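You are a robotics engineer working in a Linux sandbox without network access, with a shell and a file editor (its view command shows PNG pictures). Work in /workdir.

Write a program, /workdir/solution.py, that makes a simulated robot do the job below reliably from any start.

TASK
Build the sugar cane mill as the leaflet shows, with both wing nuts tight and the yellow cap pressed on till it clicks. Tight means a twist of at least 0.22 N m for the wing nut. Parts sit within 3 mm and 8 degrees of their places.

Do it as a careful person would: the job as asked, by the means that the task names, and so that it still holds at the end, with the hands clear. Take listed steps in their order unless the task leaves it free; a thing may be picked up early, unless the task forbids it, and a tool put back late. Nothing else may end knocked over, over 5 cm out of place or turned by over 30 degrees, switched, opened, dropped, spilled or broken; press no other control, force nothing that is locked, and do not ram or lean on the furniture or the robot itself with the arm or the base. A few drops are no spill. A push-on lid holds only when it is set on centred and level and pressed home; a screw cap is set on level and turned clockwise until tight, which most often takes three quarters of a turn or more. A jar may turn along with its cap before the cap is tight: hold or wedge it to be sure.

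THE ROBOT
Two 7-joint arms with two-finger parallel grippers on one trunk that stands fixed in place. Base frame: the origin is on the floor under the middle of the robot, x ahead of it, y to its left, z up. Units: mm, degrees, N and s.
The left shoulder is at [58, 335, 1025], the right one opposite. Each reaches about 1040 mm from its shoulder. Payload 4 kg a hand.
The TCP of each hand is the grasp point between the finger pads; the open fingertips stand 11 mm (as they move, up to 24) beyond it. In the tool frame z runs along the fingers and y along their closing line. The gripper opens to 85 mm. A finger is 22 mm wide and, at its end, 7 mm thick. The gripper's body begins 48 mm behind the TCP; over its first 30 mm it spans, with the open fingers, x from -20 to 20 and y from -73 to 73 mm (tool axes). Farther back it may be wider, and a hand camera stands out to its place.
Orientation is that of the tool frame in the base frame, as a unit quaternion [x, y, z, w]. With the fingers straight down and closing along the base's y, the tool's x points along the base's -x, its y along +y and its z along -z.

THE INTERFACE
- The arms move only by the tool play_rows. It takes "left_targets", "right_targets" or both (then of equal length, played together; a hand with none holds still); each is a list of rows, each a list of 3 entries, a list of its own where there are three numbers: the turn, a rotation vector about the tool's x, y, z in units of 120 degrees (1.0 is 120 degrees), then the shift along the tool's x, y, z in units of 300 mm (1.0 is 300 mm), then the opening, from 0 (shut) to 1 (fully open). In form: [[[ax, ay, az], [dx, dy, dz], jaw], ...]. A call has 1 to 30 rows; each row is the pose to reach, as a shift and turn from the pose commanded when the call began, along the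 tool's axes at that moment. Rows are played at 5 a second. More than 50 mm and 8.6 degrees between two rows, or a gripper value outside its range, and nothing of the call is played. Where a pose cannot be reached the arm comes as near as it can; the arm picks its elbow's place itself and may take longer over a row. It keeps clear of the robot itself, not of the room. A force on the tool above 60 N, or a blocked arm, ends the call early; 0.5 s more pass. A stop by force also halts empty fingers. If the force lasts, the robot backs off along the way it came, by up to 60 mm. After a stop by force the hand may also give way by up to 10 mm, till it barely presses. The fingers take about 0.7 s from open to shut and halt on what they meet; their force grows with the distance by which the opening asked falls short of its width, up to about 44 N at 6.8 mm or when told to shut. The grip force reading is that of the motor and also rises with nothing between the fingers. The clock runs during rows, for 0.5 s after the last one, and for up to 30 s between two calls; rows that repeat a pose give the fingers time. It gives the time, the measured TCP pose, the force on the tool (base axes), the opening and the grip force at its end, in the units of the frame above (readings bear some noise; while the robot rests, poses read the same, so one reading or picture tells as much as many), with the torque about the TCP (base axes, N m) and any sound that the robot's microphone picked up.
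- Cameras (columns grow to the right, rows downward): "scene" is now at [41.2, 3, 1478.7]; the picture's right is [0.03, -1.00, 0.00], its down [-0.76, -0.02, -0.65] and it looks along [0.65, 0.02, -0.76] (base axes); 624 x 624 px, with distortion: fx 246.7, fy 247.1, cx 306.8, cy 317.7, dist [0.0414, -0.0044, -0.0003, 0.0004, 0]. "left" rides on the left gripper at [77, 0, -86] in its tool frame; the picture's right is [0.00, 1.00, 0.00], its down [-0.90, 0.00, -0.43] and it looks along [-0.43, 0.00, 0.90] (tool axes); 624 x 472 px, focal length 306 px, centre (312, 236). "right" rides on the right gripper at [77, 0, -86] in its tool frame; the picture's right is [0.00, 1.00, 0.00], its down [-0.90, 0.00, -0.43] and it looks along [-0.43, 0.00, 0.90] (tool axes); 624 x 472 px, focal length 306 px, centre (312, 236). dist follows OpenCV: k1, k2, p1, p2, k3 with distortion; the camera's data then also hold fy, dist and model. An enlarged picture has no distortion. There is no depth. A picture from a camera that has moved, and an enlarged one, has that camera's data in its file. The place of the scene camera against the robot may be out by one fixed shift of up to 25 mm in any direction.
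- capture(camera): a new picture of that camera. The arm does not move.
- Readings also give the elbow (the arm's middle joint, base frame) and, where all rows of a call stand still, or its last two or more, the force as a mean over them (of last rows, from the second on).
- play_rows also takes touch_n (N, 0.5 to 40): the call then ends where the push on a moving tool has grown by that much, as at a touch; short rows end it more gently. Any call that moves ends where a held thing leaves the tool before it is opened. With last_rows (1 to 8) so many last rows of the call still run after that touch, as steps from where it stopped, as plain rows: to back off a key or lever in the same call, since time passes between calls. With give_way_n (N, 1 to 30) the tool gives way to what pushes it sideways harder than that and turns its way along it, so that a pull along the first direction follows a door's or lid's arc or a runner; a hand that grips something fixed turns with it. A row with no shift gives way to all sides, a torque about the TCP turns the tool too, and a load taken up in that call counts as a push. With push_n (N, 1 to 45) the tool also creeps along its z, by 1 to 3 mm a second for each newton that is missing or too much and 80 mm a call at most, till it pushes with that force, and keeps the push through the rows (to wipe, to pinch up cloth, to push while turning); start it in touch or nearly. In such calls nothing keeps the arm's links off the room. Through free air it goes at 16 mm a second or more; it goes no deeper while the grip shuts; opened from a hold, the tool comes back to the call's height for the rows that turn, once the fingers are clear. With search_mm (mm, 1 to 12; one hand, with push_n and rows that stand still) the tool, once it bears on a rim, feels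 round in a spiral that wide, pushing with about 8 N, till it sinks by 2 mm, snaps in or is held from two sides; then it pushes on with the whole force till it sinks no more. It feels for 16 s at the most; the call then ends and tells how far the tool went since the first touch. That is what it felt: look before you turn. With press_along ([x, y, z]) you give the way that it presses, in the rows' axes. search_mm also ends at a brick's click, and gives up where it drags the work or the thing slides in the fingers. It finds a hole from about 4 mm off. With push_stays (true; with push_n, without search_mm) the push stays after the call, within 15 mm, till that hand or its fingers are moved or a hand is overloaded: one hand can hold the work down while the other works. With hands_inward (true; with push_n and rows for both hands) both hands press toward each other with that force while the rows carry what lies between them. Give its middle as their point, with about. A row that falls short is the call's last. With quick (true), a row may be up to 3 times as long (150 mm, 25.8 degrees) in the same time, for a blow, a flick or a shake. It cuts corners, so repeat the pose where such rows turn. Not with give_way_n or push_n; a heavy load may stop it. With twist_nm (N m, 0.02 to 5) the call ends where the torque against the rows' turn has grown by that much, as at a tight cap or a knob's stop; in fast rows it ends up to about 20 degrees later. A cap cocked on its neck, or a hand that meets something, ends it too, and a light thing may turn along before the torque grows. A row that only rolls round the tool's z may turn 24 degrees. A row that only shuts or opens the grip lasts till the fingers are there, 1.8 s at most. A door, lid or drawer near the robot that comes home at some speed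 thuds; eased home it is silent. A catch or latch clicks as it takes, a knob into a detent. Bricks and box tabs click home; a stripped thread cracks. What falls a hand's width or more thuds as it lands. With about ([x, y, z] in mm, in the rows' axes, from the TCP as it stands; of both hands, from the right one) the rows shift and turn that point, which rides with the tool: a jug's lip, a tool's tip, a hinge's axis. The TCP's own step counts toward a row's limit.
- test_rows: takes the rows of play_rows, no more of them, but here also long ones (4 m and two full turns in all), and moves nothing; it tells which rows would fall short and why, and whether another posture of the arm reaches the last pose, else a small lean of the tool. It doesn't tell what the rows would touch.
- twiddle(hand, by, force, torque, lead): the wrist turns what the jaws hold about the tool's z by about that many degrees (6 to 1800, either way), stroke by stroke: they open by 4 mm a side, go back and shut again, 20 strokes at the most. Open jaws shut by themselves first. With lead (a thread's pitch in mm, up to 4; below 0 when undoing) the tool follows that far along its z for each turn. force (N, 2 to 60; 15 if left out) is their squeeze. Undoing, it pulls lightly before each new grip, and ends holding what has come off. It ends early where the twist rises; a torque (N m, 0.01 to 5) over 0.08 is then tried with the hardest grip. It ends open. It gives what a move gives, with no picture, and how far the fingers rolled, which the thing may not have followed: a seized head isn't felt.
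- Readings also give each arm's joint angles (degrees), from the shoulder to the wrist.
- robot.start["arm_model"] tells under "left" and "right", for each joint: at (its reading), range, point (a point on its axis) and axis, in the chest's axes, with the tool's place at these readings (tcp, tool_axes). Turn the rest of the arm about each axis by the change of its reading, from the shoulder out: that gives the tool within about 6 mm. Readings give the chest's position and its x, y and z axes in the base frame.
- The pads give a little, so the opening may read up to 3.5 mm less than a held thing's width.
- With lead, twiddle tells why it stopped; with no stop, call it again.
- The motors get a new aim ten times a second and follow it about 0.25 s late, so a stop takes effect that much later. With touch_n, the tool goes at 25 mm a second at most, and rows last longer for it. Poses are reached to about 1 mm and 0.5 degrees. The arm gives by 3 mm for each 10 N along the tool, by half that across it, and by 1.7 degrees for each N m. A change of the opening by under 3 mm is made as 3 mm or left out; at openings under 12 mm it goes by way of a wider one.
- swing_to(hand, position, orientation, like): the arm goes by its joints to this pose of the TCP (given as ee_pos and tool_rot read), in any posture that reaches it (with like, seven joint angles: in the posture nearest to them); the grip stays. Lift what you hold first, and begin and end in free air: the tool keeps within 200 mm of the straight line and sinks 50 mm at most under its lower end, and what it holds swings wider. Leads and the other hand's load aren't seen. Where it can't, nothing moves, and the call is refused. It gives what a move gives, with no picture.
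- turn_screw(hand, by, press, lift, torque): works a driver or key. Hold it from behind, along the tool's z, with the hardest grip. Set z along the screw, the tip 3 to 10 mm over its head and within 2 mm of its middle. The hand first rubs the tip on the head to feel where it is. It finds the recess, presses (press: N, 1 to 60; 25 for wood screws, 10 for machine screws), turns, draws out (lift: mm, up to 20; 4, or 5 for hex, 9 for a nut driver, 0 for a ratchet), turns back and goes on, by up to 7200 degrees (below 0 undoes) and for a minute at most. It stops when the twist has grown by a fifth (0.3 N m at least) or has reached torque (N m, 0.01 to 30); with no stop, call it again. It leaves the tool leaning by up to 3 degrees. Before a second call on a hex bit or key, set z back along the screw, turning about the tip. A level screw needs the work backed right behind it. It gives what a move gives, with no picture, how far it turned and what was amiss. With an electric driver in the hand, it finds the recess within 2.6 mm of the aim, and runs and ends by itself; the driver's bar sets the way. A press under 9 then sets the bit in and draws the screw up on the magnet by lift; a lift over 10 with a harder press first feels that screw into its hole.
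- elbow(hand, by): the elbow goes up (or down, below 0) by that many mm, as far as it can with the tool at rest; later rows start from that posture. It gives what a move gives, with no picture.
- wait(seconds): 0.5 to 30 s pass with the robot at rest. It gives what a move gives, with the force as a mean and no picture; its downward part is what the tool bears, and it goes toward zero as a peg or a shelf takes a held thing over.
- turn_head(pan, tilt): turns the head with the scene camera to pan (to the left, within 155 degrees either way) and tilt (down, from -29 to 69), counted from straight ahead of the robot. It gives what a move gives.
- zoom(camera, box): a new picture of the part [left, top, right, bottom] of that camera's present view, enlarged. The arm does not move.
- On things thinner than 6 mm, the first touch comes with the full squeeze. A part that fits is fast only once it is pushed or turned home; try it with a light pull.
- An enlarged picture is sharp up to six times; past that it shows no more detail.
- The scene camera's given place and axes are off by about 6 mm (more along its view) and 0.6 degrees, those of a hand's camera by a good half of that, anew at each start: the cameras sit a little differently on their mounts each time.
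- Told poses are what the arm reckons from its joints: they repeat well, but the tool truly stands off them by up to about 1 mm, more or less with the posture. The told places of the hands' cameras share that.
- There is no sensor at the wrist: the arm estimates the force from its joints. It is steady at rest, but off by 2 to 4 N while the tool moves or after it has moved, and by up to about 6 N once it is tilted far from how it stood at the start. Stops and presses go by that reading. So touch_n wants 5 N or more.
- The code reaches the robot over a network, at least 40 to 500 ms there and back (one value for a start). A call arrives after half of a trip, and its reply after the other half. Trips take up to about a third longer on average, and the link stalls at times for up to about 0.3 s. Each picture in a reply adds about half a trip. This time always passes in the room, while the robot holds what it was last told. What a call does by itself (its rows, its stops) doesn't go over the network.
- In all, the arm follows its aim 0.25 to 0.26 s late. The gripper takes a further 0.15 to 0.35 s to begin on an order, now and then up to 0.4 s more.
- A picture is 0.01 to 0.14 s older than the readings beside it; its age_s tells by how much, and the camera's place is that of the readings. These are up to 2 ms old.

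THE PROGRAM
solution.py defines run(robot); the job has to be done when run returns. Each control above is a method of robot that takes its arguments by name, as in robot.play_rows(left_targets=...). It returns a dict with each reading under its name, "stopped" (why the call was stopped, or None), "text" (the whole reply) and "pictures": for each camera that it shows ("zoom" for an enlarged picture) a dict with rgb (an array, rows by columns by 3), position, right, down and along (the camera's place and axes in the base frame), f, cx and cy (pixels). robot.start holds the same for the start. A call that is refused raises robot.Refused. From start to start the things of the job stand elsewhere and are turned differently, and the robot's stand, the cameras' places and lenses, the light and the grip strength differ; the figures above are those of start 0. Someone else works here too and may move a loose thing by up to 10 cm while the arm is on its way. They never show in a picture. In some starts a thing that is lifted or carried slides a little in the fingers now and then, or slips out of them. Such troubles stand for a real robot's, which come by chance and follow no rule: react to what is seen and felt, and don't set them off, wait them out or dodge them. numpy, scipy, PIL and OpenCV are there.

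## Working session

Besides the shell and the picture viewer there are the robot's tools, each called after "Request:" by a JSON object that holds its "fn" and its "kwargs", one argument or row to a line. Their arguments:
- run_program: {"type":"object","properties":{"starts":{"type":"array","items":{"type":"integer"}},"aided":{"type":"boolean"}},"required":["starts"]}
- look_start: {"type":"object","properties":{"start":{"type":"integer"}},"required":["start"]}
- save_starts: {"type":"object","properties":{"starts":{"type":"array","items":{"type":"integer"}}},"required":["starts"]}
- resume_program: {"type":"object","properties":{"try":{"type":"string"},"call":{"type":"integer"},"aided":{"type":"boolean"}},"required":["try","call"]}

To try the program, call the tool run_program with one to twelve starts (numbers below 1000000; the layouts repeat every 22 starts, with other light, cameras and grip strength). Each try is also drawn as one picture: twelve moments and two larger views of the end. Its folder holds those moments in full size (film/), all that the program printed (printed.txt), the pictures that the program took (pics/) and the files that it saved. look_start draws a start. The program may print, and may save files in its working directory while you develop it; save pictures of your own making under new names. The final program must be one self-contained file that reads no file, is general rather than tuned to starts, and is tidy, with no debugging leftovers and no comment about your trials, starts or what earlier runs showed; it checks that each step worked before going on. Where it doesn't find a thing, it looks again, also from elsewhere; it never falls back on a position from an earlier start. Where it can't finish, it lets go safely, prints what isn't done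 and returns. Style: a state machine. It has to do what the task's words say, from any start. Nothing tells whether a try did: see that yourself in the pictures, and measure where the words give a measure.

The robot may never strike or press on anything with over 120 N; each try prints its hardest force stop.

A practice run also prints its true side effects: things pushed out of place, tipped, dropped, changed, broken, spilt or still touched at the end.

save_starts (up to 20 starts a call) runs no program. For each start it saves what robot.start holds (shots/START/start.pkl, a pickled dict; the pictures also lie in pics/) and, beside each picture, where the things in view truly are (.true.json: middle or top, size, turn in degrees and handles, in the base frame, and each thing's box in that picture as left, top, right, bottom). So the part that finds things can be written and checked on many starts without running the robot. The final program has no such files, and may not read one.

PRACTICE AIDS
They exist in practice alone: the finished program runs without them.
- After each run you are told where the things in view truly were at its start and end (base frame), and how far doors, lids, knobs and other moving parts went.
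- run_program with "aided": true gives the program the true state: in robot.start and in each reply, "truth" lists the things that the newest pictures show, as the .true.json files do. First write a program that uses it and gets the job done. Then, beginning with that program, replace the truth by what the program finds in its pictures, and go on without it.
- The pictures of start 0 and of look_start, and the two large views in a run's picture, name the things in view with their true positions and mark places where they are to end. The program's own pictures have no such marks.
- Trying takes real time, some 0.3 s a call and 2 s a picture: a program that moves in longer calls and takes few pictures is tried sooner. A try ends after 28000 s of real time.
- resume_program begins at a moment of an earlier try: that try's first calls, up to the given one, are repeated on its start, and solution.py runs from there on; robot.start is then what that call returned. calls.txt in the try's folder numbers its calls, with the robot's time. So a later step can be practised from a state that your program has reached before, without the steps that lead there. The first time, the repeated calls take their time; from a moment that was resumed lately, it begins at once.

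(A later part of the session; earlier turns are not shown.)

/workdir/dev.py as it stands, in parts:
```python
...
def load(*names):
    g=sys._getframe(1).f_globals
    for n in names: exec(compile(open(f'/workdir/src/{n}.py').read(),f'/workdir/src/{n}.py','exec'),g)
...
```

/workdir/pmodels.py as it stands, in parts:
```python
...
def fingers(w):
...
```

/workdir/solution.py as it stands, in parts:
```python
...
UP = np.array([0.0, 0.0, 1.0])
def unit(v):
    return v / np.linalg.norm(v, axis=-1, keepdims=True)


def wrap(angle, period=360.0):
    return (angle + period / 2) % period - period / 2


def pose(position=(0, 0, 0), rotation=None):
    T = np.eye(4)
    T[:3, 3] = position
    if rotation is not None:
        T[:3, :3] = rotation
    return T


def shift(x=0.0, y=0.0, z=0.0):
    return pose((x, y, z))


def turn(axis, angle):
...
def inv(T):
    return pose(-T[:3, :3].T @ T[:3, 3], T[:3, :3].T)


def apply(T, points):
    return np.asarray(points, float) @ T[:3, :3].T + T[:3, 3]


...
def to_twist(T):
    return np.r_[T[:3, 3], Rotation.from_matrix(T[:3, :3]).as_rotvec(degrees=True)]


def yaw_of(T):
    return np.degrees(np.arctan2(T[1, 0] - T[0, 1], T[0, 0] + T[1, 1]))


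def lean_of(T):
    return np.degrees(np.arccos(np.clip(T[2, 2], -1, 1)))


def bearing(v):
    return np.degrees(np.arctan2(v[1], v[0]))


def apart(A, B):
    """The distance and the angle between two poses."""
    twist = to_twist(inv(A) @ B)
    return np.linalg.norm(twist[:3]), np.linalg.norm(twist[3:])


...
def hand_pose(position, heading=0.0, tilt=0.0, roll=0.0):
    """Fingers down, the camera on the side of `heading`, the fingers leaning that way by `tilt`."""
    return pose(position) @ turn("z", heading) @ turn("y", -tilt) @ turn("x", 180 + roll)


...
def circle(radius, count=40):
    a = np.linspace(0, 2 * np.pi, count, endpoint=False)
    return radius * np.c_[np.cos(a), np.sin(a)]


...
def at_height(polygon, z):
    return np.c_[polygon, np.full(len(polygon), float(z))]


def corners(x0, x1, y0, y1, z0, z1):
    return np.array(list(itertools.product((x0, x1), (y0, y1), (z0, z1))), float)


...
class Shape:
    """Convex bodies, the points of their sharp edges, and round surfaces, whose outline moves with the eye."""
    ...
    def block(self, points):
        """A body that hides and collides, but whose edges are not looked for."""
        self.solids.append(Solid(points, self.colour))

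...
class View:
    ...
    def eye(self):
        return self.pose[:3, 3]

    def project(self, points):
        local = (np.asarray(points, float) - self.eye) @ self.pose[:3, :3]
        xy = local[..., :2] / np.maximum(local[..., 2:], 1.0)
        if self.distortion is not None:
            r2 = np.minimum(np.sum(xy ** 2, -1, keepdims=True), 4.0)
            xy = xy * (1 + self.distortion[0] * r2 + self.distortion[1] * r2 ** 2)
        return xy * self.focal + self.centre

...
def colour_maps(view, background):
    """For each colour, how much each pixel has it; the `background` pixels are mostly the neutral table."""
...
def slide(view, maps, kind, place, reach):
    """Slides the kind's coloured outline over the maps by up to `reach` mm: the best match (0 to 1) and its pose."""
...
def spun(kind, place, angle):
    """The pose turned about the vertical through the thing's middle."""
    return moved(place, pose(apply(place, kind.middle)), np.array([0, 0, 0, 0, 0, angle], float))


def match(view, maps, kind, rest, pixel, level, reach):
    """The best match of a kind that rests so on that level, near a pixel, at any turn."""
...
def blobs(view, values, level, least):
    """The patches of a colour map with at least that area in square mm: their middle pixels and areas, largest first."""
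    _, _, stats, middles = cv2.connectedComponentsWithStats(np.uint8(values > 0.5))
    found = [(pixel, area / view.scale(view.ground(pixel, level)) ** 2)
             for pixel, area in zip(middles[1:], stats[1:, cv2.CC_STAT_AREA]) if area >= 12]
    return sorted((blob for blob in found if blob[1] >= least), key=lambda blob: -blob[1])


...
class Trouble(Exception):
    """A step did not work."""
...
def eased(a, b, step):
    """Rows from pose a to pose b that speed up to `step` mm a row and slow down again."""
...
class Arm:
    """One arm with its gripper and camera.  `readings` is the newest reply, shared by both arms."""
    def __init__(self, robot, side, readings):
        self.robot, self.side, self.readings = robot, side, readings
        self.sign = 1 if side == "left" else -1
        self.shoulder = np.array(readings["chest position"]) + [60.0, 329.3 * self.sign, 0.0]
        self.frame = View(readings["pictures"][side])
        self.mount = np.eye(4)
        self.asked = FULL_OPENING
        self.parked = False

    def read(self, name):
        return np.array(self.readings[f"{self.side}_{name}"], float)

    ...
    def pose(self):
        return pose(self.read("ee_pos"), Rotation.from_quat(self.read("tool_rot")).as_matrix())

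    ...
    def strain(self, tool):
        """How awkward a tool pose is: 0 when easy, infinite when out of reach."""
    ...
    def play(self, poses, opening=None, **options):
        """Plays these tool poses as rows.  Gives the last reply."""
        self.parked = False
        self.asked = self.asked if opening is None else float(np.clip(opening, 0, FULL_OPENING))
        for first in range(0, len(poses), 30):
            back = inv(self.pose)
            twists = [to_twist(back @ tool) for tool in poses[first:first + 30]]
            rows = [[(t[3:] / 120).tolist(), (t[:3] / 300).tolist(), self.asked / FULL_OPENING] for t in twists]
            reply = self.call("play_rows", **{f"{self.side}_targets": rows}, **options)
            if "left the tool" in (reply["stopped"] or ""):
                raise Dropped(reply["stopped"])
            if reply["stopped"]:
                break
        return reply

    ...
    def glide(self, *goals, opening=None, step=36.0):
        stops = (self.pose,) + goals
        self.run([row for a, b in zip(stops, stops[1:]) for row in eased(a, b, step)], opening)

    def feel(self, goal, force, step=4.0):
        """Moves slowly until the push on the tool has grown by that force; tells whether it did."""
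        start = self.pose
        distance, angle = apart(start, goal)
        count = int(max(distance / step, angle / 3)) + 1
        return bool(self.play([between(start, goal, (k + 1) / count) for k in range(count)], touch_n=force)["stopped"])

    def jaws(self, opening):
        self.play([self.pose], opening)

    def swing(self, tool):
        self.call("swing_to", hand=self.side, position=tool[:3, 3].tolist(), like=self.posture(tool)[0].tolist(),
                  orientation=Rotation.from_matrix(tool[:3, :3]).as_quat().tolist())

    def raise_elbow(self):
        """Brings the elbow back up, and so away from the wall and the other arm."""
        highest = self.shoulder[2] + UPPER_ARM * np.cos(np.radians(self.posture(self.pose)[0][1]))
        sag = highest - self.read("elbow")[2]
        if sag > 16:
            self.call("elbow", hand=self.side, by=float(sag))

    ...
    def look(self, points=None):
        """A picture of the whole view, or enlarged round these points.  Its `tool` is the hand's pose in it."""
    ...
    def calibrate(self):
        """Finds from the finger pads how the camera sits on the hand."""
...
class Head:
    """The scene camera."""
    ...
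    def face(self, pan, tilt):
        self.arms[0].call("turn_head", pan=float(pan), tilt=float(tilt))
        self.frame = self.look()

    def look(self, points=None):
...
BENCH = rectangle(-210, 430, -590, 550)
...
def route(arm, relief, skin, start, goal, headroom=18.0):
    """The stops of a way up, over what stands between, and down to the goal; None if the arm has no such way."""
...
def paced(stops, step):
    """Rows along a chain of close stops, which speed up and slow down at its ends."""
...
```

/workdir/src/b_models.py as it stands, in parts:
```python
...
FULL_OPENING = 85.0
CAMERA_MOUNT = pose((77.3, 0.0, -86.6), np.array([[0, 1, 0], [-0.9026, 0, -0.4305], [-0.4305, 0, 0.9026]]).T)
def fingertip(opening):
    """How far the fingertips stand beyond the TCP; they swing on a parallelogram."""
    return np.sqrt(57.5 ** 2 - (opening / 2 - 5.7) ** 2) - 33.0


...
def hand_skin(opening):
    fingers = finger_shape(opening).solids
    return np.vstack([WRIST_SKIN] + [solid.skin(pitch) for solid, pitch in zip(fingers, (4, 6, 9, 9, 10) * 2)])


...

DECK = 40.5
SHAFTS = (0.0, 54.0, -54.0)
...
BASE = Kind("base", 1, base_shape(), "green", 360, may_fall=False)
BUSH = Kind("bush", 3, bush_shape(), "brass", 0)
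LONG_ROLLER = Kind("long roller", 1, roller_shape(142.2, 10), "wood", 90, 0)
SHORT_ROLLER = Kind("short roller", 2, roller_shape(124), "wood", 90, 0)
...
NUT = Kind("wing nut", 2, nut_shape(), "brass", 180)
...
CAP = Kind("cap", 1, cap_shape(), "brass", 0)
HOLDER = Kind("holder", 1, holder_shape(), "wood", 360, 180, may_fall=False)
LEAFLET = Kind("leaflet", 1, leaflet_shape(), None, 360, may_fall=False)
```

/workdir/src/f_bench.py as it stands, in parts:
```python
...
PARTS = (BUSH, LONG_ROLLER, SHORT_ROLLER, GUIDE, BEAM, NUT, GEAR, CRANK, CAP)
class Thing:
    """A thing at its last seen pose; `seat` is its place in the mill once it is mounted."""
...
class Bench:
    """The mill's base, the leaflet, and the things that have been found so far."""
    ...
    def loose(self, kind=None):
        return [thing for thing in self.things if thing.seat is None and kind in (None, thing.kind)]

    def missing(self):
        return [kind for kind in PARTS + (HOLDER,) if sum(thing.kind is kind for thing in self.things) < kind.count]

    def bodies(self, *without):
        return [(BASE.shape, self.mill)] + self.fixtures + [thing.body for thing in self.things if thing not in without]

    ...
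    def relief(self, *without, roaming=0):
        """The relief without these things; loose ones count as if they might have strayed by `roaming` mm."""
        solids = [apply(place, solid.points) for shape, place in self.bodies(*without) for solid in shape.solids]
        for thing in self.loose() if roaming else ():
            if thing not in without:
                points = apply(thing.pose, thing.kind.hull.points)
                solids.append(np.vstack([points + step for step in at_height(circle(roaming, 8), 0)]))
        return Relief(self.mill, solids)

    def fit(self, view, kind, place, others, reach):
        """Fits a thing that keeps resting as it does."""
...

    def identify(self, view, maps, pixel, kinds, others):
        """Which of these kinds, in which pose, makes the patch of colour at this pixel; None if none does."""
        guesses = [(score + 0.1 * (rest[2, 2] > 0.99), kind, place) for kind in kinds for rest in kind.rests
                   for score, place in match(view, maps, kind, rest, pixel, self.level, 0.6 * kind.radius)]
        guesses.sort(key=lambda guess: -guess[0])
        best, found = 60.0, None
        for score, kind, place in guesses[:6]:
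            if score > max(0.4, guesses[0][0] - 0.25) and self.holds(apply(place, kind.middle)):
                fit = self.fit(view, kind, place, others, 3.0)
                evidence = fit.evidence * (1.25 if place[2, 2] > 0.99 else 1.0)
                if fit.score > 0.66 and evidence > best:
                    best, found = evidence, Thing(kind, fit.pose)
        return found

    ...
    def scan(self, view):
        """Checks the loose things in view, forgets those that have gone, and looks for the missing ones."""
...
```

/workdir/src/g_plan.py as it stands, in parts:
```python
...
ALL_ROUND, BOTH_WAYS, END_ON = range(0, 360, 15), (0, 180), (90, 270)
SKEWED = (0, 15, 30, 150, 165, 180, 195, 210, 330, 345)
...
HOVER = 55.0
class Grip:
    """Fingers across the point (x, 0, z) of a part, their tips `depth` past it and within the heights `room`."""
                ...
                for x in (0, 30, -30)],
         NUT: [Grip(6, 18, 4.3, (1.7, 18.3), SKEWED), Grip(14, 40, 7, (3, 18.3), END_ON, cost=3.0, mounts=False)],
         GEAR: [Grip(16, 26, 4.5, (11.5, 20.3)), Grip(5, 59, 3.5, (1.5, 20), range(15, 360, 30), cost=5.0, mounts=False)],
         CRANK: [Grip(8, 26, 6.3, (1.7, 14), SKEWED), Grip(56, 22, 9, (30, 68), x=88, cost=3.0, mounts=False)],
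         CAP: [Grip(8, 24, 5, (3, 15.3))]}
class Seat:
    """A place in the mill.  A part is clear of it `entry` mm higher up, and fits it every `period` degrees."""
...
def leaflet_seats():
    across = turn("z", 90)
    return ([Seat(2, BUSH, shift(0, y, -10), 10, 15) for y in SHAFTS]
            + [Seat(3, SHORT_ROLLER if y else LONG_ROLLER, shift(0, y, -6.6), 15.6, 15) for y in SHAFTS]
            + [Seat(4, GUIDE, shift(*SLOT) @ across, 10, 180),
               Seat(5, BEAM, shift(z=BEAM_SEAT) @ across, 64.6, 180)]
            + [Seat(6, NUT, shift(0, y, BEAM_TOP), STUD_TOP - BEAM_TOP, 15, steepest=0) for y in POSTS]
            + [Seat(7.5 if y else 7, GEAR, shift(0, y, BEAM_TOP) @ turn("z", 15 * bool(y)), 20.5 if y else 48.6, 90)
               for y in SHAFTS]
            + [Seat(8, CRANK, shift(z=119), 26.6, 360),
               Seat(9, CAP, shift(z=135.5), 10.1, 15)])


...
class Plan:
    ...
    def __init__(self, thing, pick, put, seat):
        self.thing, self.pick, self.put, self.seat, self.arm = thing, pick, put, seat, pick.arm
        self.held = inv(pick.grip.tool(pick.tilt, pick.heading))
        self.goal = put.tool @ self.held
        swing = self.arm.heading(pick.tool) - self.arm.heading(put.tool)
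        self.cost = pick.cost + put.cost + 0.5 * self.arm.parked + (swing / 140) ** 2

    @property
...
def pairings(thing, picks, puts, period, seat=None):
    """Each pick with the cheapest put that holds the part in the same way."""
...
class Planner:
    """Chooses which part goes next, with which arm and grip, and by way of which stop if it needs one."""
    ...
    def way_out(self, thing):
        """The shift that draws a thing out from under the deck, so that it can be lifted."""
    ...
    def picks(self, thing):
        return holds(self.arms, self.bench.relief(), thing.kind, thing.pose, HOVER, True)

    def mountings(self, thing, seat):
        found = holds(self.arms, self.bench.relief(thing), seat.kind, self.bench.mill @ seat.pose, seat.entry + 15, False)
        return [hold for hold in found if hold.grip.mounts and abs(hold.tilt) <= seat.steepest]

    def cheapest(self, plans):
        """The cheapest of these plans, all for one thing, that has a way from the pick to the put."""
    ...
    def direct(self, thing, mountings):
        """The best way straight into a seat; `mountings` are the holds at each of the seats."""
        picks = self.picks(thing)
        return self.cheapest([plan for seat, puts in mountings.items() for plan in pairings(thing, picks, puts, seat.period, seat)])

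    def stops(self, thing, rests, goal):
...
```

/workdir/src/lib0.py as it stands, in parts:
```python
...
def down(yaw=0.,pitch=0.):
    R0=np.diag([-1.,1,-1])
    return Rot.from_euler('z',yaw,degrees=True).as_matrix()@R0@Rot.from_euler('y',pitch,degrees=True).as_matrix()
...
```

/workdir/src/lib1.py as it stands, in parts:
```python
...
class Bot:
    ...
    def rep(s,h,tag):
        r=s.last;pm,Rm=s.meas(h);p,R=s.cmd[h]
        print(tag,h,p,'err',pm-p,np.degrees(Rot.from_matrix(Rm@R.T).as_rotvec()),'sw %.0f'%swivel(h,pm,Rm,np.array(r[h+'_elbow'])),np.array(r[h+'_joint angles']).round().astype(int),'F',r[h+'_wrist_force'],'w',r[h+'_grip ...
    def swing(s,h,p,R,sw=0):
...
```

```bash
cd /workdir && python - <<'E'
s=open('src/g_plan.py').read()
s=s.replace('''         NUT: [Grip(6, 18, 4.3, (1.7, 18.3), SKEWED), Grip(14, 40, 7, (3, 18.3), END_ON, cost=3.0, mounts=False)],
''','''         NUT: [Grip(6, 18, 4.3, (1.7, 18.3), SKEWED), Grip(14, 40, 7, (3, 18.3), END_ON, cost=3.0, mounts=False)]
         + [Grip(16, 4, 3.3, (12.7, 18.3), BOTH_WAYS, x=x, cost=6.0, mounts=False) for x in (15, -15)],
''')
s=s.replace('''[Seat(3, SHORT_ROLLER if y else LONG_ROLLER, shift(0, y, -6.6), 15.6, 15) for y in SHAFTS]''','''[Seat(3, SHORT_ROLLER if y else LONG_ROLLER, shift(0, y, -6.6) @ turn("z", 15 * bool(y)), 15.6, 90) for y in SHAFTS]''')
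s=s.replace('''        self.cost = pick.cost + put.cost + 0.5 * self.arm.parked + (swing / 140) ** 2
''','''        self.hover = shift(z=HOVER) @ pick.tool
        distance, angle = apart(self.arm.pose, self.hover)
        self.at_hand = distance < 30 and angle < 25
        self.cost = pick.cost + put.cost + 0.5 * self.arm.parked + (swing / 140) ** 2 - 2.0 * self.at_hand
''')
s=s.replace('''pairings(thing, picks, puts, seat.period, seat)])''','''pairings(thing, picks, puts, seat.period, seat)])''')
s=s.replace('''        picks = self.picks(thing)
        return self.cheapest([plan for seat, puts in mountings.items() for plan in pairings(thing, picks, puts, seat.period, seat)])
''','''        picks, spinning = self.picks(thing), thing.pose[2, 2] < 0.9 and not thing.kind.outline
        return self.cheapest([plan for seat, puts in mountings.items()
                              for plan in pairings(thing, picks, puts, 15 if spinning else seat.period, seat)])
''')
s+='''
    def refuge(self, arm, thing, held):
        """A free place where the arm can put down what it holds, however that sits in the fingers."""
        kind, relief = thing.kind, self.bench.relief(thing)
        skin = hand_skin(round(arm.opening) + 10)
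        lowest = apply(thing.pose, kind.hull.points)[:, 2].min()
        as_held = pose(-thing.middle * [1, 1, 0] - lowest * UP) @ thing.pose
        for stop in self.stops(thing, sorted(kind.rests, key=lean_of) + [as_held], thing.middle):
            for angle in range(0, 360, kind.outline or 15):
                tool = stop @ turn("z", angle) @ inv(held)
                if (arm.strain(tool) < 4 and abs(tool[2, 1]) < 0.25 and relief.rise(tool, skin, 4) < 0
                        and route(arm, relief, np.r_[skin, apply(held, kind.skin)], arm.pose, tool)):
                    return tool @ held
        return None
'''
open('src/g_plan.py','w').write(s)

s=open('src/f_bench.py').read()
s=s.replace('''                solids.append(np.vstack([points + step for step in at_height(circle(roaming, 8), 0)]))
''','''                solids.append(np.vstack([points + step for step in at_height(circle(roaming, 8), 0)]))
        for kind in self.missing() if roaming else ():
            solids.append(apply(self.mill, at_height(BENCH, kind.height - DECK)))
''')
s=s.replace('''        """The relief without these things; loose ones count as if they might have strayed by `roaming` mm."""''','''        """The relief without these things; `roaming` allows for loose ones having strayed that far, and for missing ones."""''')
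s=s.replace('''    def identify(self, view, maps, pixel, kinds, others):
        """Which of these kinds, in which pose, makes the patch of colour at this pixel; None if none does."""
        guesses = [(score + 0.1 * (rest[2, 2] > 0.99), kind, place) for kind in kinds for rest in kind.rests
                   for score, place in match(view, maps, kind, rest, pixel, self.level, 0.6 * kind.radius)]
        guesses.sort(key=lambda guess: -guess[0])
        best, found = 60.0, None
''','''    def identify(self, view, maps, pixel, kinds, others, best=60.0):
        """Which of these kinds, in which pose, makes the patch of colour at this pixel; None if none beats `best`."""
        guesses = [(score + 0.1 * (rest[2, 2] > 0.99), kind, place) for kind in kinds for rest in kind.rests
                   for score, place in match(view, maps, kind, rest, pixel, self.level, 0.6 * kind.radius)]
        guesses.sort(key=lambda guess: -guess[0])
        found = None
''')
s+='''
    def inspect(self, view, thing):
        """Takes a close look at what a thing is and how it lies.  Gives it, or what it turned out to be; None if unclear."""
        others = self.bodies(thing)
        fit = self.fit(view, thing.kind, thing.pose, others, 2.0)
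        alike = [kind for kind in PARTS if kind.colour == thing.kind.colour]
        best = max(fit.evidence * (1.3 if thing.pose[2, 2] > 0.99 else 1.05), 60.0)
        other = self.identify(view, self.maps(view, others), view.project(thing.middle), alike, others, best)
        if other:
            self.things[self.things.index(thing)] = other
            return other
        thing.pose = fit.pose
        return thing if fit.score > 0.55 else None
'''
open('src/f_bench.py','w').write(s)
E
cat > src/h_job.py <<'E'


# ------------------------------------------------------------------ finding things

class Scout:
    """Moves the arms through free air, and looks for the mill and its parts."""

    def __init__(self, robot):
        self.readings = dict(robot.start)
        self.arms = [Arm(robot, side, self.readings) for side in ("left", "right")]
        self.head = Head(self.arms, self.readings)
        self.bench, self.homes = None, {}

    def make_room(self, arm):
        for other in self.arms:
            if other is not arm and not other.parked:
                self.park(other)

    def park(self, arm):
        self.travel(arm, self.homes[arm])
        arm.parked = True

    def travel(self, arm, goal, opening=None):
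        """Takes an empty hand up, across and down."""
        skin = hand_skin(round(max(arm.opening, opening or 0)))
        for roaming in (105, 30, 0):
            if stops := route(arm, self.bench.relief(roaming=roaming), skin, arm.pose, goal):
                arm.run(eased(arm.pose, stops[0], 36))
                arm.run(paced(stops, 40) + eased(stops[-1], goal, 36), opening)
                return arm.raise_elbow()
        raise Trouble(f"the {arm.side} arm has no free way")

    def view_of(self, target, distance, slant=0, side=0):
        """A hand's picture of a spot, taken from `slant` degrees off the vertical and `side` degrees round."""
        relief, choices = self.bench.relief(roaming=30), []
        for arm, heading, tilt in itertools.product(self.arms, range(-90, 91, 30), range(-10, 61, 10)):
            tool = hand_pose((0, 0, 0), yaw_of(self.bench.mill) + heading, tilt)
            camera = tool @ CAMERA_MOUNT
            sight = camera[:3, :3] @ unit(np.array([0, -0.27, 1]))
            tool = pose(target - distance * sight - camera[:3, 3]) @ tool
            cost = ((np.degrees(np.arccos(-sight[2])) - slant) / 15) ** 2 + ((heading - side) / 40) ** 2
            cost += arm.strain(tool) + 0.5 * arm.parked
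            if np.isfinite(cost) and relief.rise(tool, hand_skin(85)) < -15:
                choices.append((cost, arm, tool))
        if not choices:
            return None
        _, arm, tool = min(choices, key=lambda choice: choice[0])
        self.make_room(arm)
        self.travel(arm, tool, FULL_OPENING)
        return arm.look()

    def spot_base(self):
        """The rough pose of the green base in the scene camera's picture."""
        for pan, tilt in ((None, None), (0, 50), (40, 45), (-40, 45), (80, 45), (-80, 45)):
            if pan is not None:
                self.head.face(pan, tilt)
            view = self.head.frame
            ground = view.ground(view.pixels, USUAL_DECK - DECK)
            near = np.abs(np.hypot(ground[..., 0], ground[..., 1]) - 700) < 300
            maps = {colour: values * near for colour, values in colour_maps(view, near & (ground[..., 0] > 100)).items()}
            guesses = [guess for pixel, _ in blobs(view, maps["green"], USUAL_DECK, 4000)[:4]
                       for guess in match(view, maps, BASE, np.eye(4), pixel, USUAL_DECK, 90)]
            score, place = max(guesses, key=lambda guess: guess[0], default=(0.0, None))
            if score > 0.45:
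                facing = abs(wrap(yaw_of(place) - bearing(place[:3, 3]))) < 90
                return place if facing else slide(view, maps, BASE, spun(BASE, place, 180), 30)[1]
        raise Trouble("the mill's base is not in sight")

    def fit_base(self, view, reach, spread):
        maps = self.bench.maps(view, [])
        guesses = [slide(view, maps, BASE, spun(BASE, self.bench.mill, angle), reach) for angle in range(-8, 9, 2)]
        guesses.sort(key=lambda guess: -guess[0])
        return max((locate([view], BASE.shape, place, spread) for _, place in guesses[:3]), key=lambda fit: fit.score)

    def stand_by(self):
        """Swings the arms out of the scene camera's way, and finds how their cameras sit."""
        relief = self.bench.relief(roaming=30)
        for arm in self.arms:
            wanted = 45 * arm.sign + yaw_of(self.bench.mill)
            tools = [hand_pose(arm.shoulder + apply(turn("z", wanted + off), [330, 0, -20]), wanted + off)
                     for off in sorted(range(-90, 91, 10), key=abs)]
            free = [tool for tool in tools if all(relief.rise(shift(*xy) @ tool, hand_skin(85)) < -30 for xy in circle(45, 8))]
            if not free:
                raise Trouble(f"the {arm.side} arm has no room to stand by")
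            self.homes[arm] = free[0]
            arm.swing(free[0])
            arm.calibrate()
            arm.parked = True

    def halves(self):
        return [self.head.look(apply(self.bench.mill, corners(-200, 300, y - 295, y + 295, -DECK, -DECK))) for y in (-295, 295)]

    def survey(self):
        """Finds the base, the leaflet and the parts, and the scene camera's true place."""
        bench = self.bench = Bench(self.spot_base())
        behind = Shape(1.0)
        behind.block(corners(150, 480, -420, 420, 0, 240))
        bench.fixtures = [(behind, bench.mill)]
        self.stand_by()
        self.head.face(bearing(bench.mill[:3, 3]), 50)
        far = self.head.look(apply(bench.mill, corners(-130, 130, -200, 200, -DECK, 100)))
        rough = self.fit_base(far, 40, [8, 8, 8, 0.6, 0.6, 2])
        if rough.score < 0.5:
            raise Trouble("the scene camera does not show the base clearly")
        bench.mill = pose([*rough.pose[:2, 3], USUAL_DECK]) @ turn("z", yaw_of(rough.pose))
        back = self.head.look(apply(bench.mill, corners(170, 400, -380, 380, -DECK, 230)))
        views = self.halves()
        for side in (0, 40, -40):
            near = self.view_of(bench.mill[:3, 3], 340, side=side)
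            if near and (fit := self.fit_base(near, 55, [8, 8, 5, 0.3, 0.3, 2])).score > 0.6:
                break
        else:
            raise Trouble("the hands' cameras do not show the base clearly")
        bench.mill = pose(fit.pose[:3, 3]) @ turn("z", yaw_of(fit.pose))
        seen = locate([far], BASE.shape, pose(rough.pose[:3, 3], bench.mill[:3, :3]), [10, 10, 10, 0.5, 0.5, 0.5]).pose
        self.head.mount = inv(far.told) @ bench.mill @ inv(seen) @ far.told
        for view in views + [back]:
            view.pose = view.told @ self.head.mount
        fits = [locate([back], LEAFLET.shape, bench.mill @ shift(x, y, -DECK), [45, 45, 1, 0.2, 0.2, 20])
                for x in (205, 265) for y in range(-240, 241, 80)]
        leaflet = max(fits, key=lambda fit: fit.score)
        if leaflet.score > 0.65:
            bench.fixtures = [(LEAFLET.shape, leaflet.pose)]
        for view in views + [near]:
            bench.scan(view)

    def views(self, last_seen):
        """Pictures of the bench, one after the other: from near the last sighting, from the head, then from all over."""
        mill = self.bench.mill
        for distance, slant in ((300, 0), (400, 25)) if last_seen is not None else ():
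            yield self.view_of(np.r_[last_seen[:2], self.bench.level], distance, slant)
        if last_seen is not None:
            self.make_room(None)
            yield from self.halves()
        spots = [apply(mill, [x, y, -DECK]) for x, y in ((120, 0), (30, 380), (-130, 0), (30, -380), (220, 300), (220, -300))]
        for slant, side in ((10, 0), (30, 0), (25, 70), (25, -70)):
            for spot in spots:
                yield self.view_of(spot, 400, slant, side)

    def search(self, kinds, last_seen=None):
        """Looks round until none of these kinds is missing any more."""
        views = self.views(last_seen)
        while set(kinds) & set(self.bench.missing()):
            view = next(views, False)
            if view is False:
                return
            if view:
                self.bench.scan(view)


# ------------------------------------------------------------------ the job

class Misheld(Trouble):
    """The part cannot be mounted as it sits in the fingers."""


class Job:
    """A state machine: each state does one thing, checks it, and names the next state."""

    def __init__(self, robot):
        self.scout = Scout(robot)
        self.open_seats, self.faults = leaflet_seats(), []
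        self.bench = self.planner = self.plan = self.inspected = self.last_seen = None
        self.arm = self.thing = self.held = self.aim = None
        self.setbacks, self.rounds, self.finished = 0, 0, False

    def run(self):
        state = self.survey
        while state:
            try:
                state = state()
            except Trouble as trouble:
                state = self.setback(trouble, state)
        for seat in self.open_seats:
            print(f"Not done: step {int(seat.step)}, the {seat.kind.name} is not mounted.")
        for fault in self.faults:
            print(f"Not done: {fault}.")

    def setback(self, trouble, state):
        """Chooses the state that deals with a step that did not work."""
        self.setbacks += 1
        self.inspected = None
        if state == self.finish:
            return None
        if state == self.survey or self.setbacks > 10:
            self.faults.append(str(trouble))
            return self.finish
        if isinstance(trouble, Dropped) or self.held is not None and self.arm.opening < self.plan.pick.grip.width - 8:
            return self.lose
        return self.choose if self.held is None else self.put_aside

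    # Small moves.

    def rise(self, arm, by):
        """Straight up, or as nearly so as the arm reaches."""
        for share in (1.0, 0.7, 0.4):
            if np.isfinite(arm.strain(goal := shift(z=share * by) @ arm.pose)):
                break
        arm.glide(goal)

    def go_to(self, height):
        """Brings the held part to that height above where it is to go, and trims what the move has left."""
        goal = shift(z=height) @ self.aim
        self.arm.glide(goal, step=24)
        for _ in range(2):
            distance, angle = apart(self.arm.pose, goal)
            if distance > 0.6 or angle > 0.25:
                self.arm.run([goal, goal])

    def height(self):
        return (self.arm.pose @ self.held)[2, 3] - (self.aim @ self.held)[2, 3]

    def lower(self, height, force=9.0):
        self.arm.feel(shift(z=height) @ self.aim, force)
        return self.height()

    def press(self, force, rows=10, **options):
        tool = self.arm.pose
        return self.arm.play([tool] * rows, push_n=force, press_along=(-tool[2, :3]).tolist(), **options)

    def let_go(self, opening):
        self.held = None
        self.arm.jaws(opening)

    # Measuring.

    def measure_held(self):
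        """How the part sits in the fingers now."""
        arm, kind = self.arm, self.thing.kind
        points = apply(arm.pose @ self.held, kind.hull.points)
        view = arm.look(np.r_[points + 8, points - 8])
        grip = view.tool @ shift(z=fingertip(arm.opening) - self.plan.pick.grip.depth)
        for spread in ([4, 1, 5, 2, 8, 5], [14, 2, 14, 8, 35, 15]):
            fit = locate([view], kind.shape, view.tool @ self.held, spread, grip)
            if fit.score > 0.62:
                self.held = inv(view.tool) @ fit.pose
                self.thing.pose = arm.pose @ self.held
                return fit
        raise Misheld(f"the {kind.name} is not clearly seen in the fingers")

    def measure_mill(self, view, seat):
        """The mill's pose in a hand's picture."""
        others = [thing.body for thing in self.bench.things if np.linalg.norm(thing.middle - self.bench.mill[:3, 3]) < 300]
        fit = locate([view], BASE.shape, self.bench.mill, [3, 3, 2, 0.35, 0.35, 0.6], self.bench.mill @ seat.pose, others)
        return fit.pose if fit.score > 0.5 and fit.count > 150 else self.bench.mill

    def take_aim(self):
        """Works out the tool's pose that puts the held part into its seat."""
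        arm, seat = self.arm, self.plan.seat
        self.measure_held()
        view = arm.look()
        target = self.measure_mill(view, seat) @ seat.pose
        planned = yaw_of(inv(target) @ self.plan.goal)
        now = yaw_of(inv(target) @ self.plan.put.tool @ self.held)
        relief = self.bench.relief(self.thing)
        spins = [now] if seat.period < 90 else [round(planned / seat.period) * seat.period] + [now] * (not seat.kind.outline)
        for spin in spins:
            aim = target @ turn("z", spin) @ inv(self.held)
            if (np.isfinite(arm.strain(aim) + arm.strain(shift(z=seat.entry + 8) @ aim))
                    and relief.rise(aim, hand_skin(self.plan.put.opening), 1) < 1.0):
                self.aim = arm.pose @ inv(view.tool) @ aim
                return
        raise Misheld(f"the {seat.kind.name} has shifted too far in the fingers")

    # The states.

    def survey(self):
        self.scout.survey()
        self.bench = self.scout.bench
        self.planner = Planner(self.scout.arms, self.bench)
        self.scout.search(PARTS + (HOLDER,))
        return self.choose

    def choose(self):
        """Plans the next move of the leaflet's present step."""
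        if not self.open_seats:
            return self.finish
        seats = [seat for seat in self.open_seats if seat.step == self.open_seats[0].step]
        kinds = {seat.kind for seat in seats}
        self.scout.search(kinds, self.last_seen)
        self.last_seen = None
        self.plan = self.planner.plan([thing for thing in self.bench.loose() if thing.kind in kinds], seats)
        if not self.plan:
            self.faults.append(f"no {seats[0].kind.name} was found where a hand can take it")
            return self.finish
        self.arm, self.thing = self.plan.arm, self.plan.thing
        return self.grasp if self.plan.at_hand and self.thing is self.inspected else self.approach

    def approach(self):
        """Goes above the part and looks whether it is still there, and how it lies."""
        self.rounds += 1
        if self.rounds > 25:
            raise Trouble(f"the {self.thing.kind.name} could not be got at")
        self.scout.make_room(self.arm)
        self.scout.travel(self.arm, self.plan.hover, min(self.plan.pick.opening + 24, FULL_OPENING))
        view, self.last_seen = self.arm.look(), self.thing.middle
        self.bench.scan(view)
        self.inspected = self.bench.inspect(view, self.thing) if self.thing in self.bench.things else None
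        if not self.inspected and self.thing in self.bench.things:
            self.bench.things.remove(self.thing)
        return self.choose

    def grasp(self):
        arm, pick, self.inspected = self.arm, self.plan.pick, None
        arm.glide(self.plan.hover, opening=pick.opening)
        if arm.feel(pick.tool, 8.0, step=5.0) and arm.pose[2, 3] > pick.tool[2, 3] + 2.5:
            self.rise(arm, HOVER)
            raise Trouble(f"the fingers met something above the {self.thing.kind.name}")
        if apart(arm.pose, pick.tool)[0] > 0.9:
            arm.feel(pick.tool, 8.0)
        arm.jaws(0)
        if not -5 < arm.opening - pick.grip.width < 2.5:
            arm.jaws(pick.opening)
            self.rise(arm, HOVER)
            raise Trouble(f"the fingers did not get hold of the {self.thing.kind.name}")
        self.held = self.plan.held
        out = self.planner.way_out(self.thing)
        if out[:3, 3].any():
            arm.glide(shift(z=1.5) @ out @ arm.pose, step=12)
        return self.carry

    def carry_to(self, tool):
        skin = np.r_[hand_skin(round(self.arm.opening)), apply(self.held, self.thing.kind.skin)]
        stops = route(self.arm, self.bench.relief(self.thing), skin, self.arm.pose, tool)
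        if not stops:
            raise Trouble(f"the {self.thing.kind.name} has no free way")
        self.arm.run(eased(self.arm.pose, stops[0], 27) + paced(stops, 32))
        self.arm.raise_elbow()

    def carry(self):
        self.carry_to(shift(z=self.plan.seat.entry if self.plan.seat else 0) @ self.plan.put.tool)
        return self.insert if self.plan.seat else self.set_down

    def put_aside(self):
        """Finds a free place for a part that cannot be mounted as it is held."""
        self.rise(self.arm, 30)
        self.thing.pose = self.arm.pose @ self.held
        goal = self.planner.refuge(self.arm, self.thing, self.held)
        if goal is None:
            raise Trouble(f"there is no place to put the {self.thing.kind.name} down")
        self.plan.goal = goal
        self.carry_to(goal @ inv(self.held))
        return self.set_down

    def set_down(self):
        arm, opening = self.arm, round(self.arm.opening) + 13
        planned = self.plan.goal @ inv(self.held)
        try:
            self.measure_held()
        except Misheld:
            pass
        self.aim = self.plan.goal @ inv(self.held)
        if not np.isfinite(arm.strain(self.aim)) or self.bench.relief(self.thing).rise(self.aim, hand_skin(opening), 2) > 1:
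            self.aim = planned
        self.go_to(max(self.height(), 20))
        self.go_to(20)
        self.lower(-12, 7.0)
        self.thing.pose = self.plan.goal
        self.let_go(opening)
        self.rise(arm, HOVER)
        return self.choose

    def lose(self):
        """The part has slipped out: it is forgotten, so that it will be looked for."""
        self.last_seen = self.arm.pose[:3, 3]
        self.bench.things.remove(self.thing)
        self.let_go(self.plan.pick.opening)
        return self.choose

    def insert(self):
        """Brings the part over its seat and lowers it in; where it meets a rim, it aims again."""
        seat = self.plan.seat
        for attempt in range(4):
            self.take_aim()
            self.go_to(self.height())
            if self.height() > seat.entry + 12 or attempt:
                self.go_to(seat.entry + 6)
                self.take_aim()
                self.go_to(seat.entry + 5)
            height = self.lower(-4)
            if seat.kind is NUT:
                return self.screw
            if height > 1.2 and seat.kind in (BUSH, CAP):
                self.press(45)
                self.arm.run([shift(z=2) @ self.arm.pose] * 2)
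                height = self.lower(-4)
            if height < 1.5:
                return self.release
            self.go_to(seat.entry + 8)
        raise Trouble(f"the {seat.kind.name} does not go into its place")

    def screw(self):
        return self.finish

    def release(self):
        self.thing.pose = self.arm.pose @ self.held
        self.let_go(self.plan.put.opening)
        self.rise(self.arm, HOVER)
        return self.check

    def check(self):
        """Looks whether the part sits in its seat."""
        seat, thing = self.plan.seat, self.thing
        view = self.arm.look()
        mill = self.measure_mill(view, seat)
        spin = turn("z", yaw_of(inv(mill @ seat.pose) @ thing.pose))
        fit = locate([view], seat.kind.shape, mill @ seat.pose @ spin, [2, 2, 6, 2, 2, 6], None, self.bench.bodies(thing))
        off = inv(mill @ seat.pose) @ fit.pose
        if fit.score < 0.5 or np.linalg.norm(off[:3, 3]) > 2.5 or lean_of(off) > 5:
            thing.pose = self.bench.mill @ seat.pose @ off
            raise Trouble(f"the {seat.kind.name} does not sit in its place")
        thing.seat, thing.pose = seat, self.bench.mill @ seat.pose @ turn("z", yaw_of(off))
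        self.open_seats.remove(seat)
        self.setbacks = self.rounds = 0
        return self.choose

    def finish(self):
        """Lets go of whatever is held, and takes the hands away."""
        if self.held is not None:
            self.let_go(round(self.arm.opening) + 13)
        if self.planner:
            self.scout.make_room(None)


def run(robot):
    Job(robot).run()
E
sed -i 's/^DECK = 40.5/DECK, USUAL_DECK = 40.5, 760.0/' src/b_models.py
cat > src/z_dev.py <<'E'


# ---- dev hooks
import pickle, time as _time, base64, zlib, traceback
np.set_printoptions(precision=1, suppress=True, linewidth=200)
_LOG=open('log.txt','w');_J=[None];_N=[0]
def log(*a):
    j=_J[0];print('%4d %6.1f'%(_N[0],j.scout.readings['time'] if j else 0),*a,file=_LOG,flush=True)
_call=Arm.call
def _c(s,name,**k):
    _N[0]+=1
    try: r=_call(s,name,**k)
    except Trouble as e: log('   REFUSED',e);raise
    if name not in('capture','zoom'):
        o={a:(np.round(b,2) if not isinstance(b,str) else b) for a,b in k.items() if 'targets' not in a and a not in('hand','like','orientation','press_along')}
        n=len(k.get(s.side+'_targets',[]))
        log('     ',s.side[0],name[:5],n,o or '',s.read('ee_pos'),'w%.1f'%s.opening,'F',s.read('wrist_force'),'Tz%.2f'%s.read('ft_torque')[2],r.get('stopped') or '',r.get('heard') or '', r['text'][-300:].replace('\n',' ') if 'search_mm' in k or name=='twiddle' else '')
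    return r
Arm.call=_c
_loc=locate
_NAMES={id(k.shape):k.name for k in PARTS+(BASE,HOLDER,LEAFLET)};_V=[0]
def locate(views,shape,place,spread,frame=None,others=()):
    f=_loc(views,shape,place,spread,frame,others)
    if _V[0]:
        fr=pose(place[:3,3]) if frame is None else frame
        log('    fit',_NAMES.get(id(shape),'?'),'%.2f'%f.score,f.count,to_twist(inv(fr)@f.pose@inv(place)@fr))
        _FITS.append((_N[0],_NAMES.get(id(shape)),views[0].pose,views[0].tool,f.pose,f.score));pickle.dump(_FITS,open('fits.pkl','wb'))
    return f
_FITS=[]
def _state(j):
    seats=j.scout.__dict__.setdefault('_all',list(j.open_seats))
    return dict(mill=j.bench.mill,fix=[p for s,p in j.bench.fixtures],things=[(t.kind.name,t.pose,t.seat and seats.index(t.seat)) for t in j.bench.things],
      mounts=[a.mount for a in j.scout.arms],head=(j.scout.head.mount,j.scout.head.frame.told),homes=[j.scout.homes[a] for a in j.scout.arms],parked=[a.parked for a in j.scout.arms],asked=[a.asked for a in j.scout.arms],last=j.last_seen,seats=[s.pose for s in seats])
_STATES={}
def _wrap(cls,name,verbose=0):
    f=getattr(cls,name)
    def g(s,*a,**k):
        j=_J[0];t=_time.process_time();old=_V[0];_V[0]=verbose
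        if name=='choose' and j.bench:
            _STATES[_N[0]]=_state(j);pickle.dump(_STATES,open('states.pkl','wb'))
        log(name.upper() if cls is Job and not a else '  '+name,*[x for x in a if isinstance(x,(Exception,int,float))],j.thing.kind.name if j.thing and name in('grasp','insert') else '')
        if name=='setback': print('setback',_N[0],a[1].__name__,a[0])
        try: r=f(s,*a,**k)
        finally: _V[0]=old
        if name=='choose' and j.plan:
            p=j.plan;log('  plan',p.thing.kind.name,p.thing.middle,'lean%.0f'%lean_of(p.thing.pose),p.arm.side,'w',p.pick.grip.width,'tilt',p.pick.tilt,'roll',p.pick.roll,'open',p.pick.opening,'cost%.1f'%p.cost,'seat' if p.seat else 'STOP',apply(inv(j.bench.mill),p.goal[:3,3]),'cpu%.1f'%(_time.process_time()-t))
        if name in('lower',): log('   ->',round(r,2))
        if name=='scan': log('   missing',[k.name for k in s.missing()],'cpu%.1f'%(_time.process_time()-t))
        return r
    g.__name__=name;setattr(cls,name,g)
for _n in 'survey choose approach grasp carry put_aside lose release finish setback lower press'.split(): _wrap(Job,_n)
for _n in 'insert set_down screw check take_aim'.split(): _wrap(Job,_n,1)
_wrap(Bench,'scan');_wrap(Bench,'inspect',1)
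RESUME=None
def run(robot):
    if RESUME:
        d=pickle.loads(zlib.decompress(base64.b64decode(RESUME)));_N[0]=d['n']
        for p in d['pics'].values(): p['rgb']=np.zeros(p['rgb'],np.uint8)
        class R:
            start=dict(robot.start,pictures=d['pics'],**{'chest position':[0.1,0,1024.9]});Refused=robot.Refused
            def __getattr__(s,n): return getattr(robot,n)
        j=_J[0]=Job(R());sc=j.scout;seats=sc._all=list(j.open_seats);b=j.bench=sc.bench=Bench(d['mill']);b.fixtures=[(LEAFLET.shape,p) for p in d['fix']]
        for n,p,k in d['things']:
            t=Thing([q for q in PARTS+(HOLDER,) if q.name==n][0],p);b.things.append(t)
            if k is not None: t.seat=seats[k];j.open_seats.remove(t.seat)
        for a,m,h,pk,ak in zip(sc.arms,d['mounts'],d['homes'],d['parked'],d['asked']): a.mount=m;sc.homes[a]=h;a.parked=pk;a.asked=ak
        sc.head.mount,sc.head.frame.told=d['head'];j.planner=Planner(sc.arms,b);j.last_seen=d['last'];j.survey=j.choose
    else: j=_J[0]=Job(robot)
    t=_time.time()
    try: j.run()
    except Exception: traceback.print_exc(limit=-4);log(traceback.format_exc())
    print('end: calls',_N[0],'time',j.scout.readings['time'],'real',round(_time.time()-t),'cpu',round(_time.process_time()))
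E
cat > build.py <<'E'
import sys,glob,pickle,zlib,base64,json
parts=sorted(glob.glob('src/[a-h]_*.py'))
s=''.join(open(p).read() for p in parts)
if 'final' not in sys.argv:
    d=open('src/z_dev.py').read()
    if len(sys.argv)>2:
        st=pickle.load(open(glob.glob(f'runs/{sys.argv[1]}*')[0]+'/states.pkl','rb'));n=int(sys.argv[2]);x=dict(st[n],n=n)
        x['pics']={c:dict(json.load(open(f'shots/0/pics/000_{c}.json')),rgb=(624 if c=='scene' else 472,624,3)) for c in('left','right','scene')}
        d=d.replace('RESUME=None','RESUME='+repr(base64.b64encode(zlib.compress(pickle.dumps(x))).decode()))
    s+=d
compile(s,'solution.py','exec');open('solution.py','w').write(s);print(len(s.splitlines()),'lines')
E
python build.py && python -m pyflakes solution.py 2>&1 | head; python p1.py 18 2
```

```text
1947 lines
python3.13: No module named pyflakes
18 [640.  90.] bus:l0 bus:l10 bus:l10 rol:l0 rol:l10 rol:l10 gui:l0(4) bea:l0r6 nut:r0 [l0,4 (8)->[ 90. 150.]] nut:l0 gea:l10 gea:r10 gea:r20 cra:l0 cap:r20 7
2 [640.  39.] bus:l0 bus:l10 bus:r10 rol:l60(7) rol:l20 rol:r20 gui:l0(4) bea:l0r6 nut:l0 [l10,18 (1)->[-120.    0.]] nut:r0 gea:r10 gea:r10 gea:r10 cra:r10 cap:r10 6
```

Request:
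{"fn": "run_program", "kwargs": {
  "starts": [3]
}}

```text
start 3: the program ran to its end; ended at 561 s after 331 calls; force stops 0; side effects: none; picture: runs/009_start3/film.png
truly, at the start (base frame, mm): brass bush middle [765.0, 327.0, 729.0], turned -133.0 degrees; short roller middle [690.0, 267.0, 782.0], turned 160.0 degrees; red gear wheel middle [512.0, 1.0, 731.0], turned 38.0 degrees; brass bush middle [483.0, -248.0, 729.0], turned -123.0 degrees; long drive roller middle [659.0, 451.0, 796.0], turned 27.0 degrees; red gear wheel middle [710.0, -351.0, 731.0], turned -12.0 degrees; brass bush middle [511.0, -134.0, 729.0], turned 68.0 degrees; short roller middle [689.0, 358.0, 782.0], turned -61.0 degrees; red gear wheel middle [583.0, -392.0, 731.0], turned -17.0 degrees; cane guide middle [546.0, 203.0, 759.0], turned 3.0 degrees; top beam middle [777.0, 10.0, 728.0], turned -107.0 degrees; mill crank middle [584.0, -260.0, 755.0], turned 167.0 degrees; wing nut middle [501.0, 85.0, 730.0], turned -116.0 degrees; wing nut middle [517.0, 483.0, 730.0], turned -50.0 degrees; yellow shaft cap middle [845.0, -316.0, 728.0], turned 22.0 degrees
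truly, at the end (base frame, mm): short roller middle [641.0, -64.0, 815.0], turned 104.0 degrees; red gear wheel middle [512.0, 1.0, 731.0], turned 38.0 degrees; long drive roller middle [640.0, -10.0, 829.0], turned 1.0 degrees; red gear wheel middle [710.0, -351.0, 731.0], turned -12.0 degrees; short roller middle [640.0, 44.0, 816.0], turned -74.0 degrees; red gear wheel middle [583.0, -392.0, 731.0], turned -17.0 degrees; cane guide middle [598.0, 16.0, 795.0], turned -90.0 degrees; top beam middle [640.0, -11.0, 848.0], turned -90.0 degrees; mill crank middle [584.0, -260.0, 755.0], turned 167.0 degrees; wing nut middle [501.0, 85.0, 730.0], turned -116.0 degrees; wing nut middle [640.0, 106.0, 873.0], turned -45.0 degrees; yellow shaft cap middle [845.0, -316.0, 728.0], turned 22.0 degrees; wooden roller holder middle [541.0, 313.0, 731.0], turned -87.0 degrees
setback 25 insert the bush has shifted too far in the fingers
setback 188 insert the cane guide has shifted too far in the fingers
setback 224 check the cane guide does not sit in its place
setback 237 insert the cane guide is not clearly seen in the fingers
setback 282 carry stopped in row 7 (right hand): the held thing left the tool; the commanded pose is now the measured one
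Not done: step 6, the wing nut is not mounted.
Not done: step 6, the wing nut is not mounted.
Not done: step 7, the gear is not mounted.
Not done: step 7, the gear is not mounted.
Not done: step 7, the gear is not mounted.
Not done: step 8, the crank is not mounted.
Not done: step 9, the cap is not mounted.
end: calls 331 time 561.4 real 671 cpu 142
```

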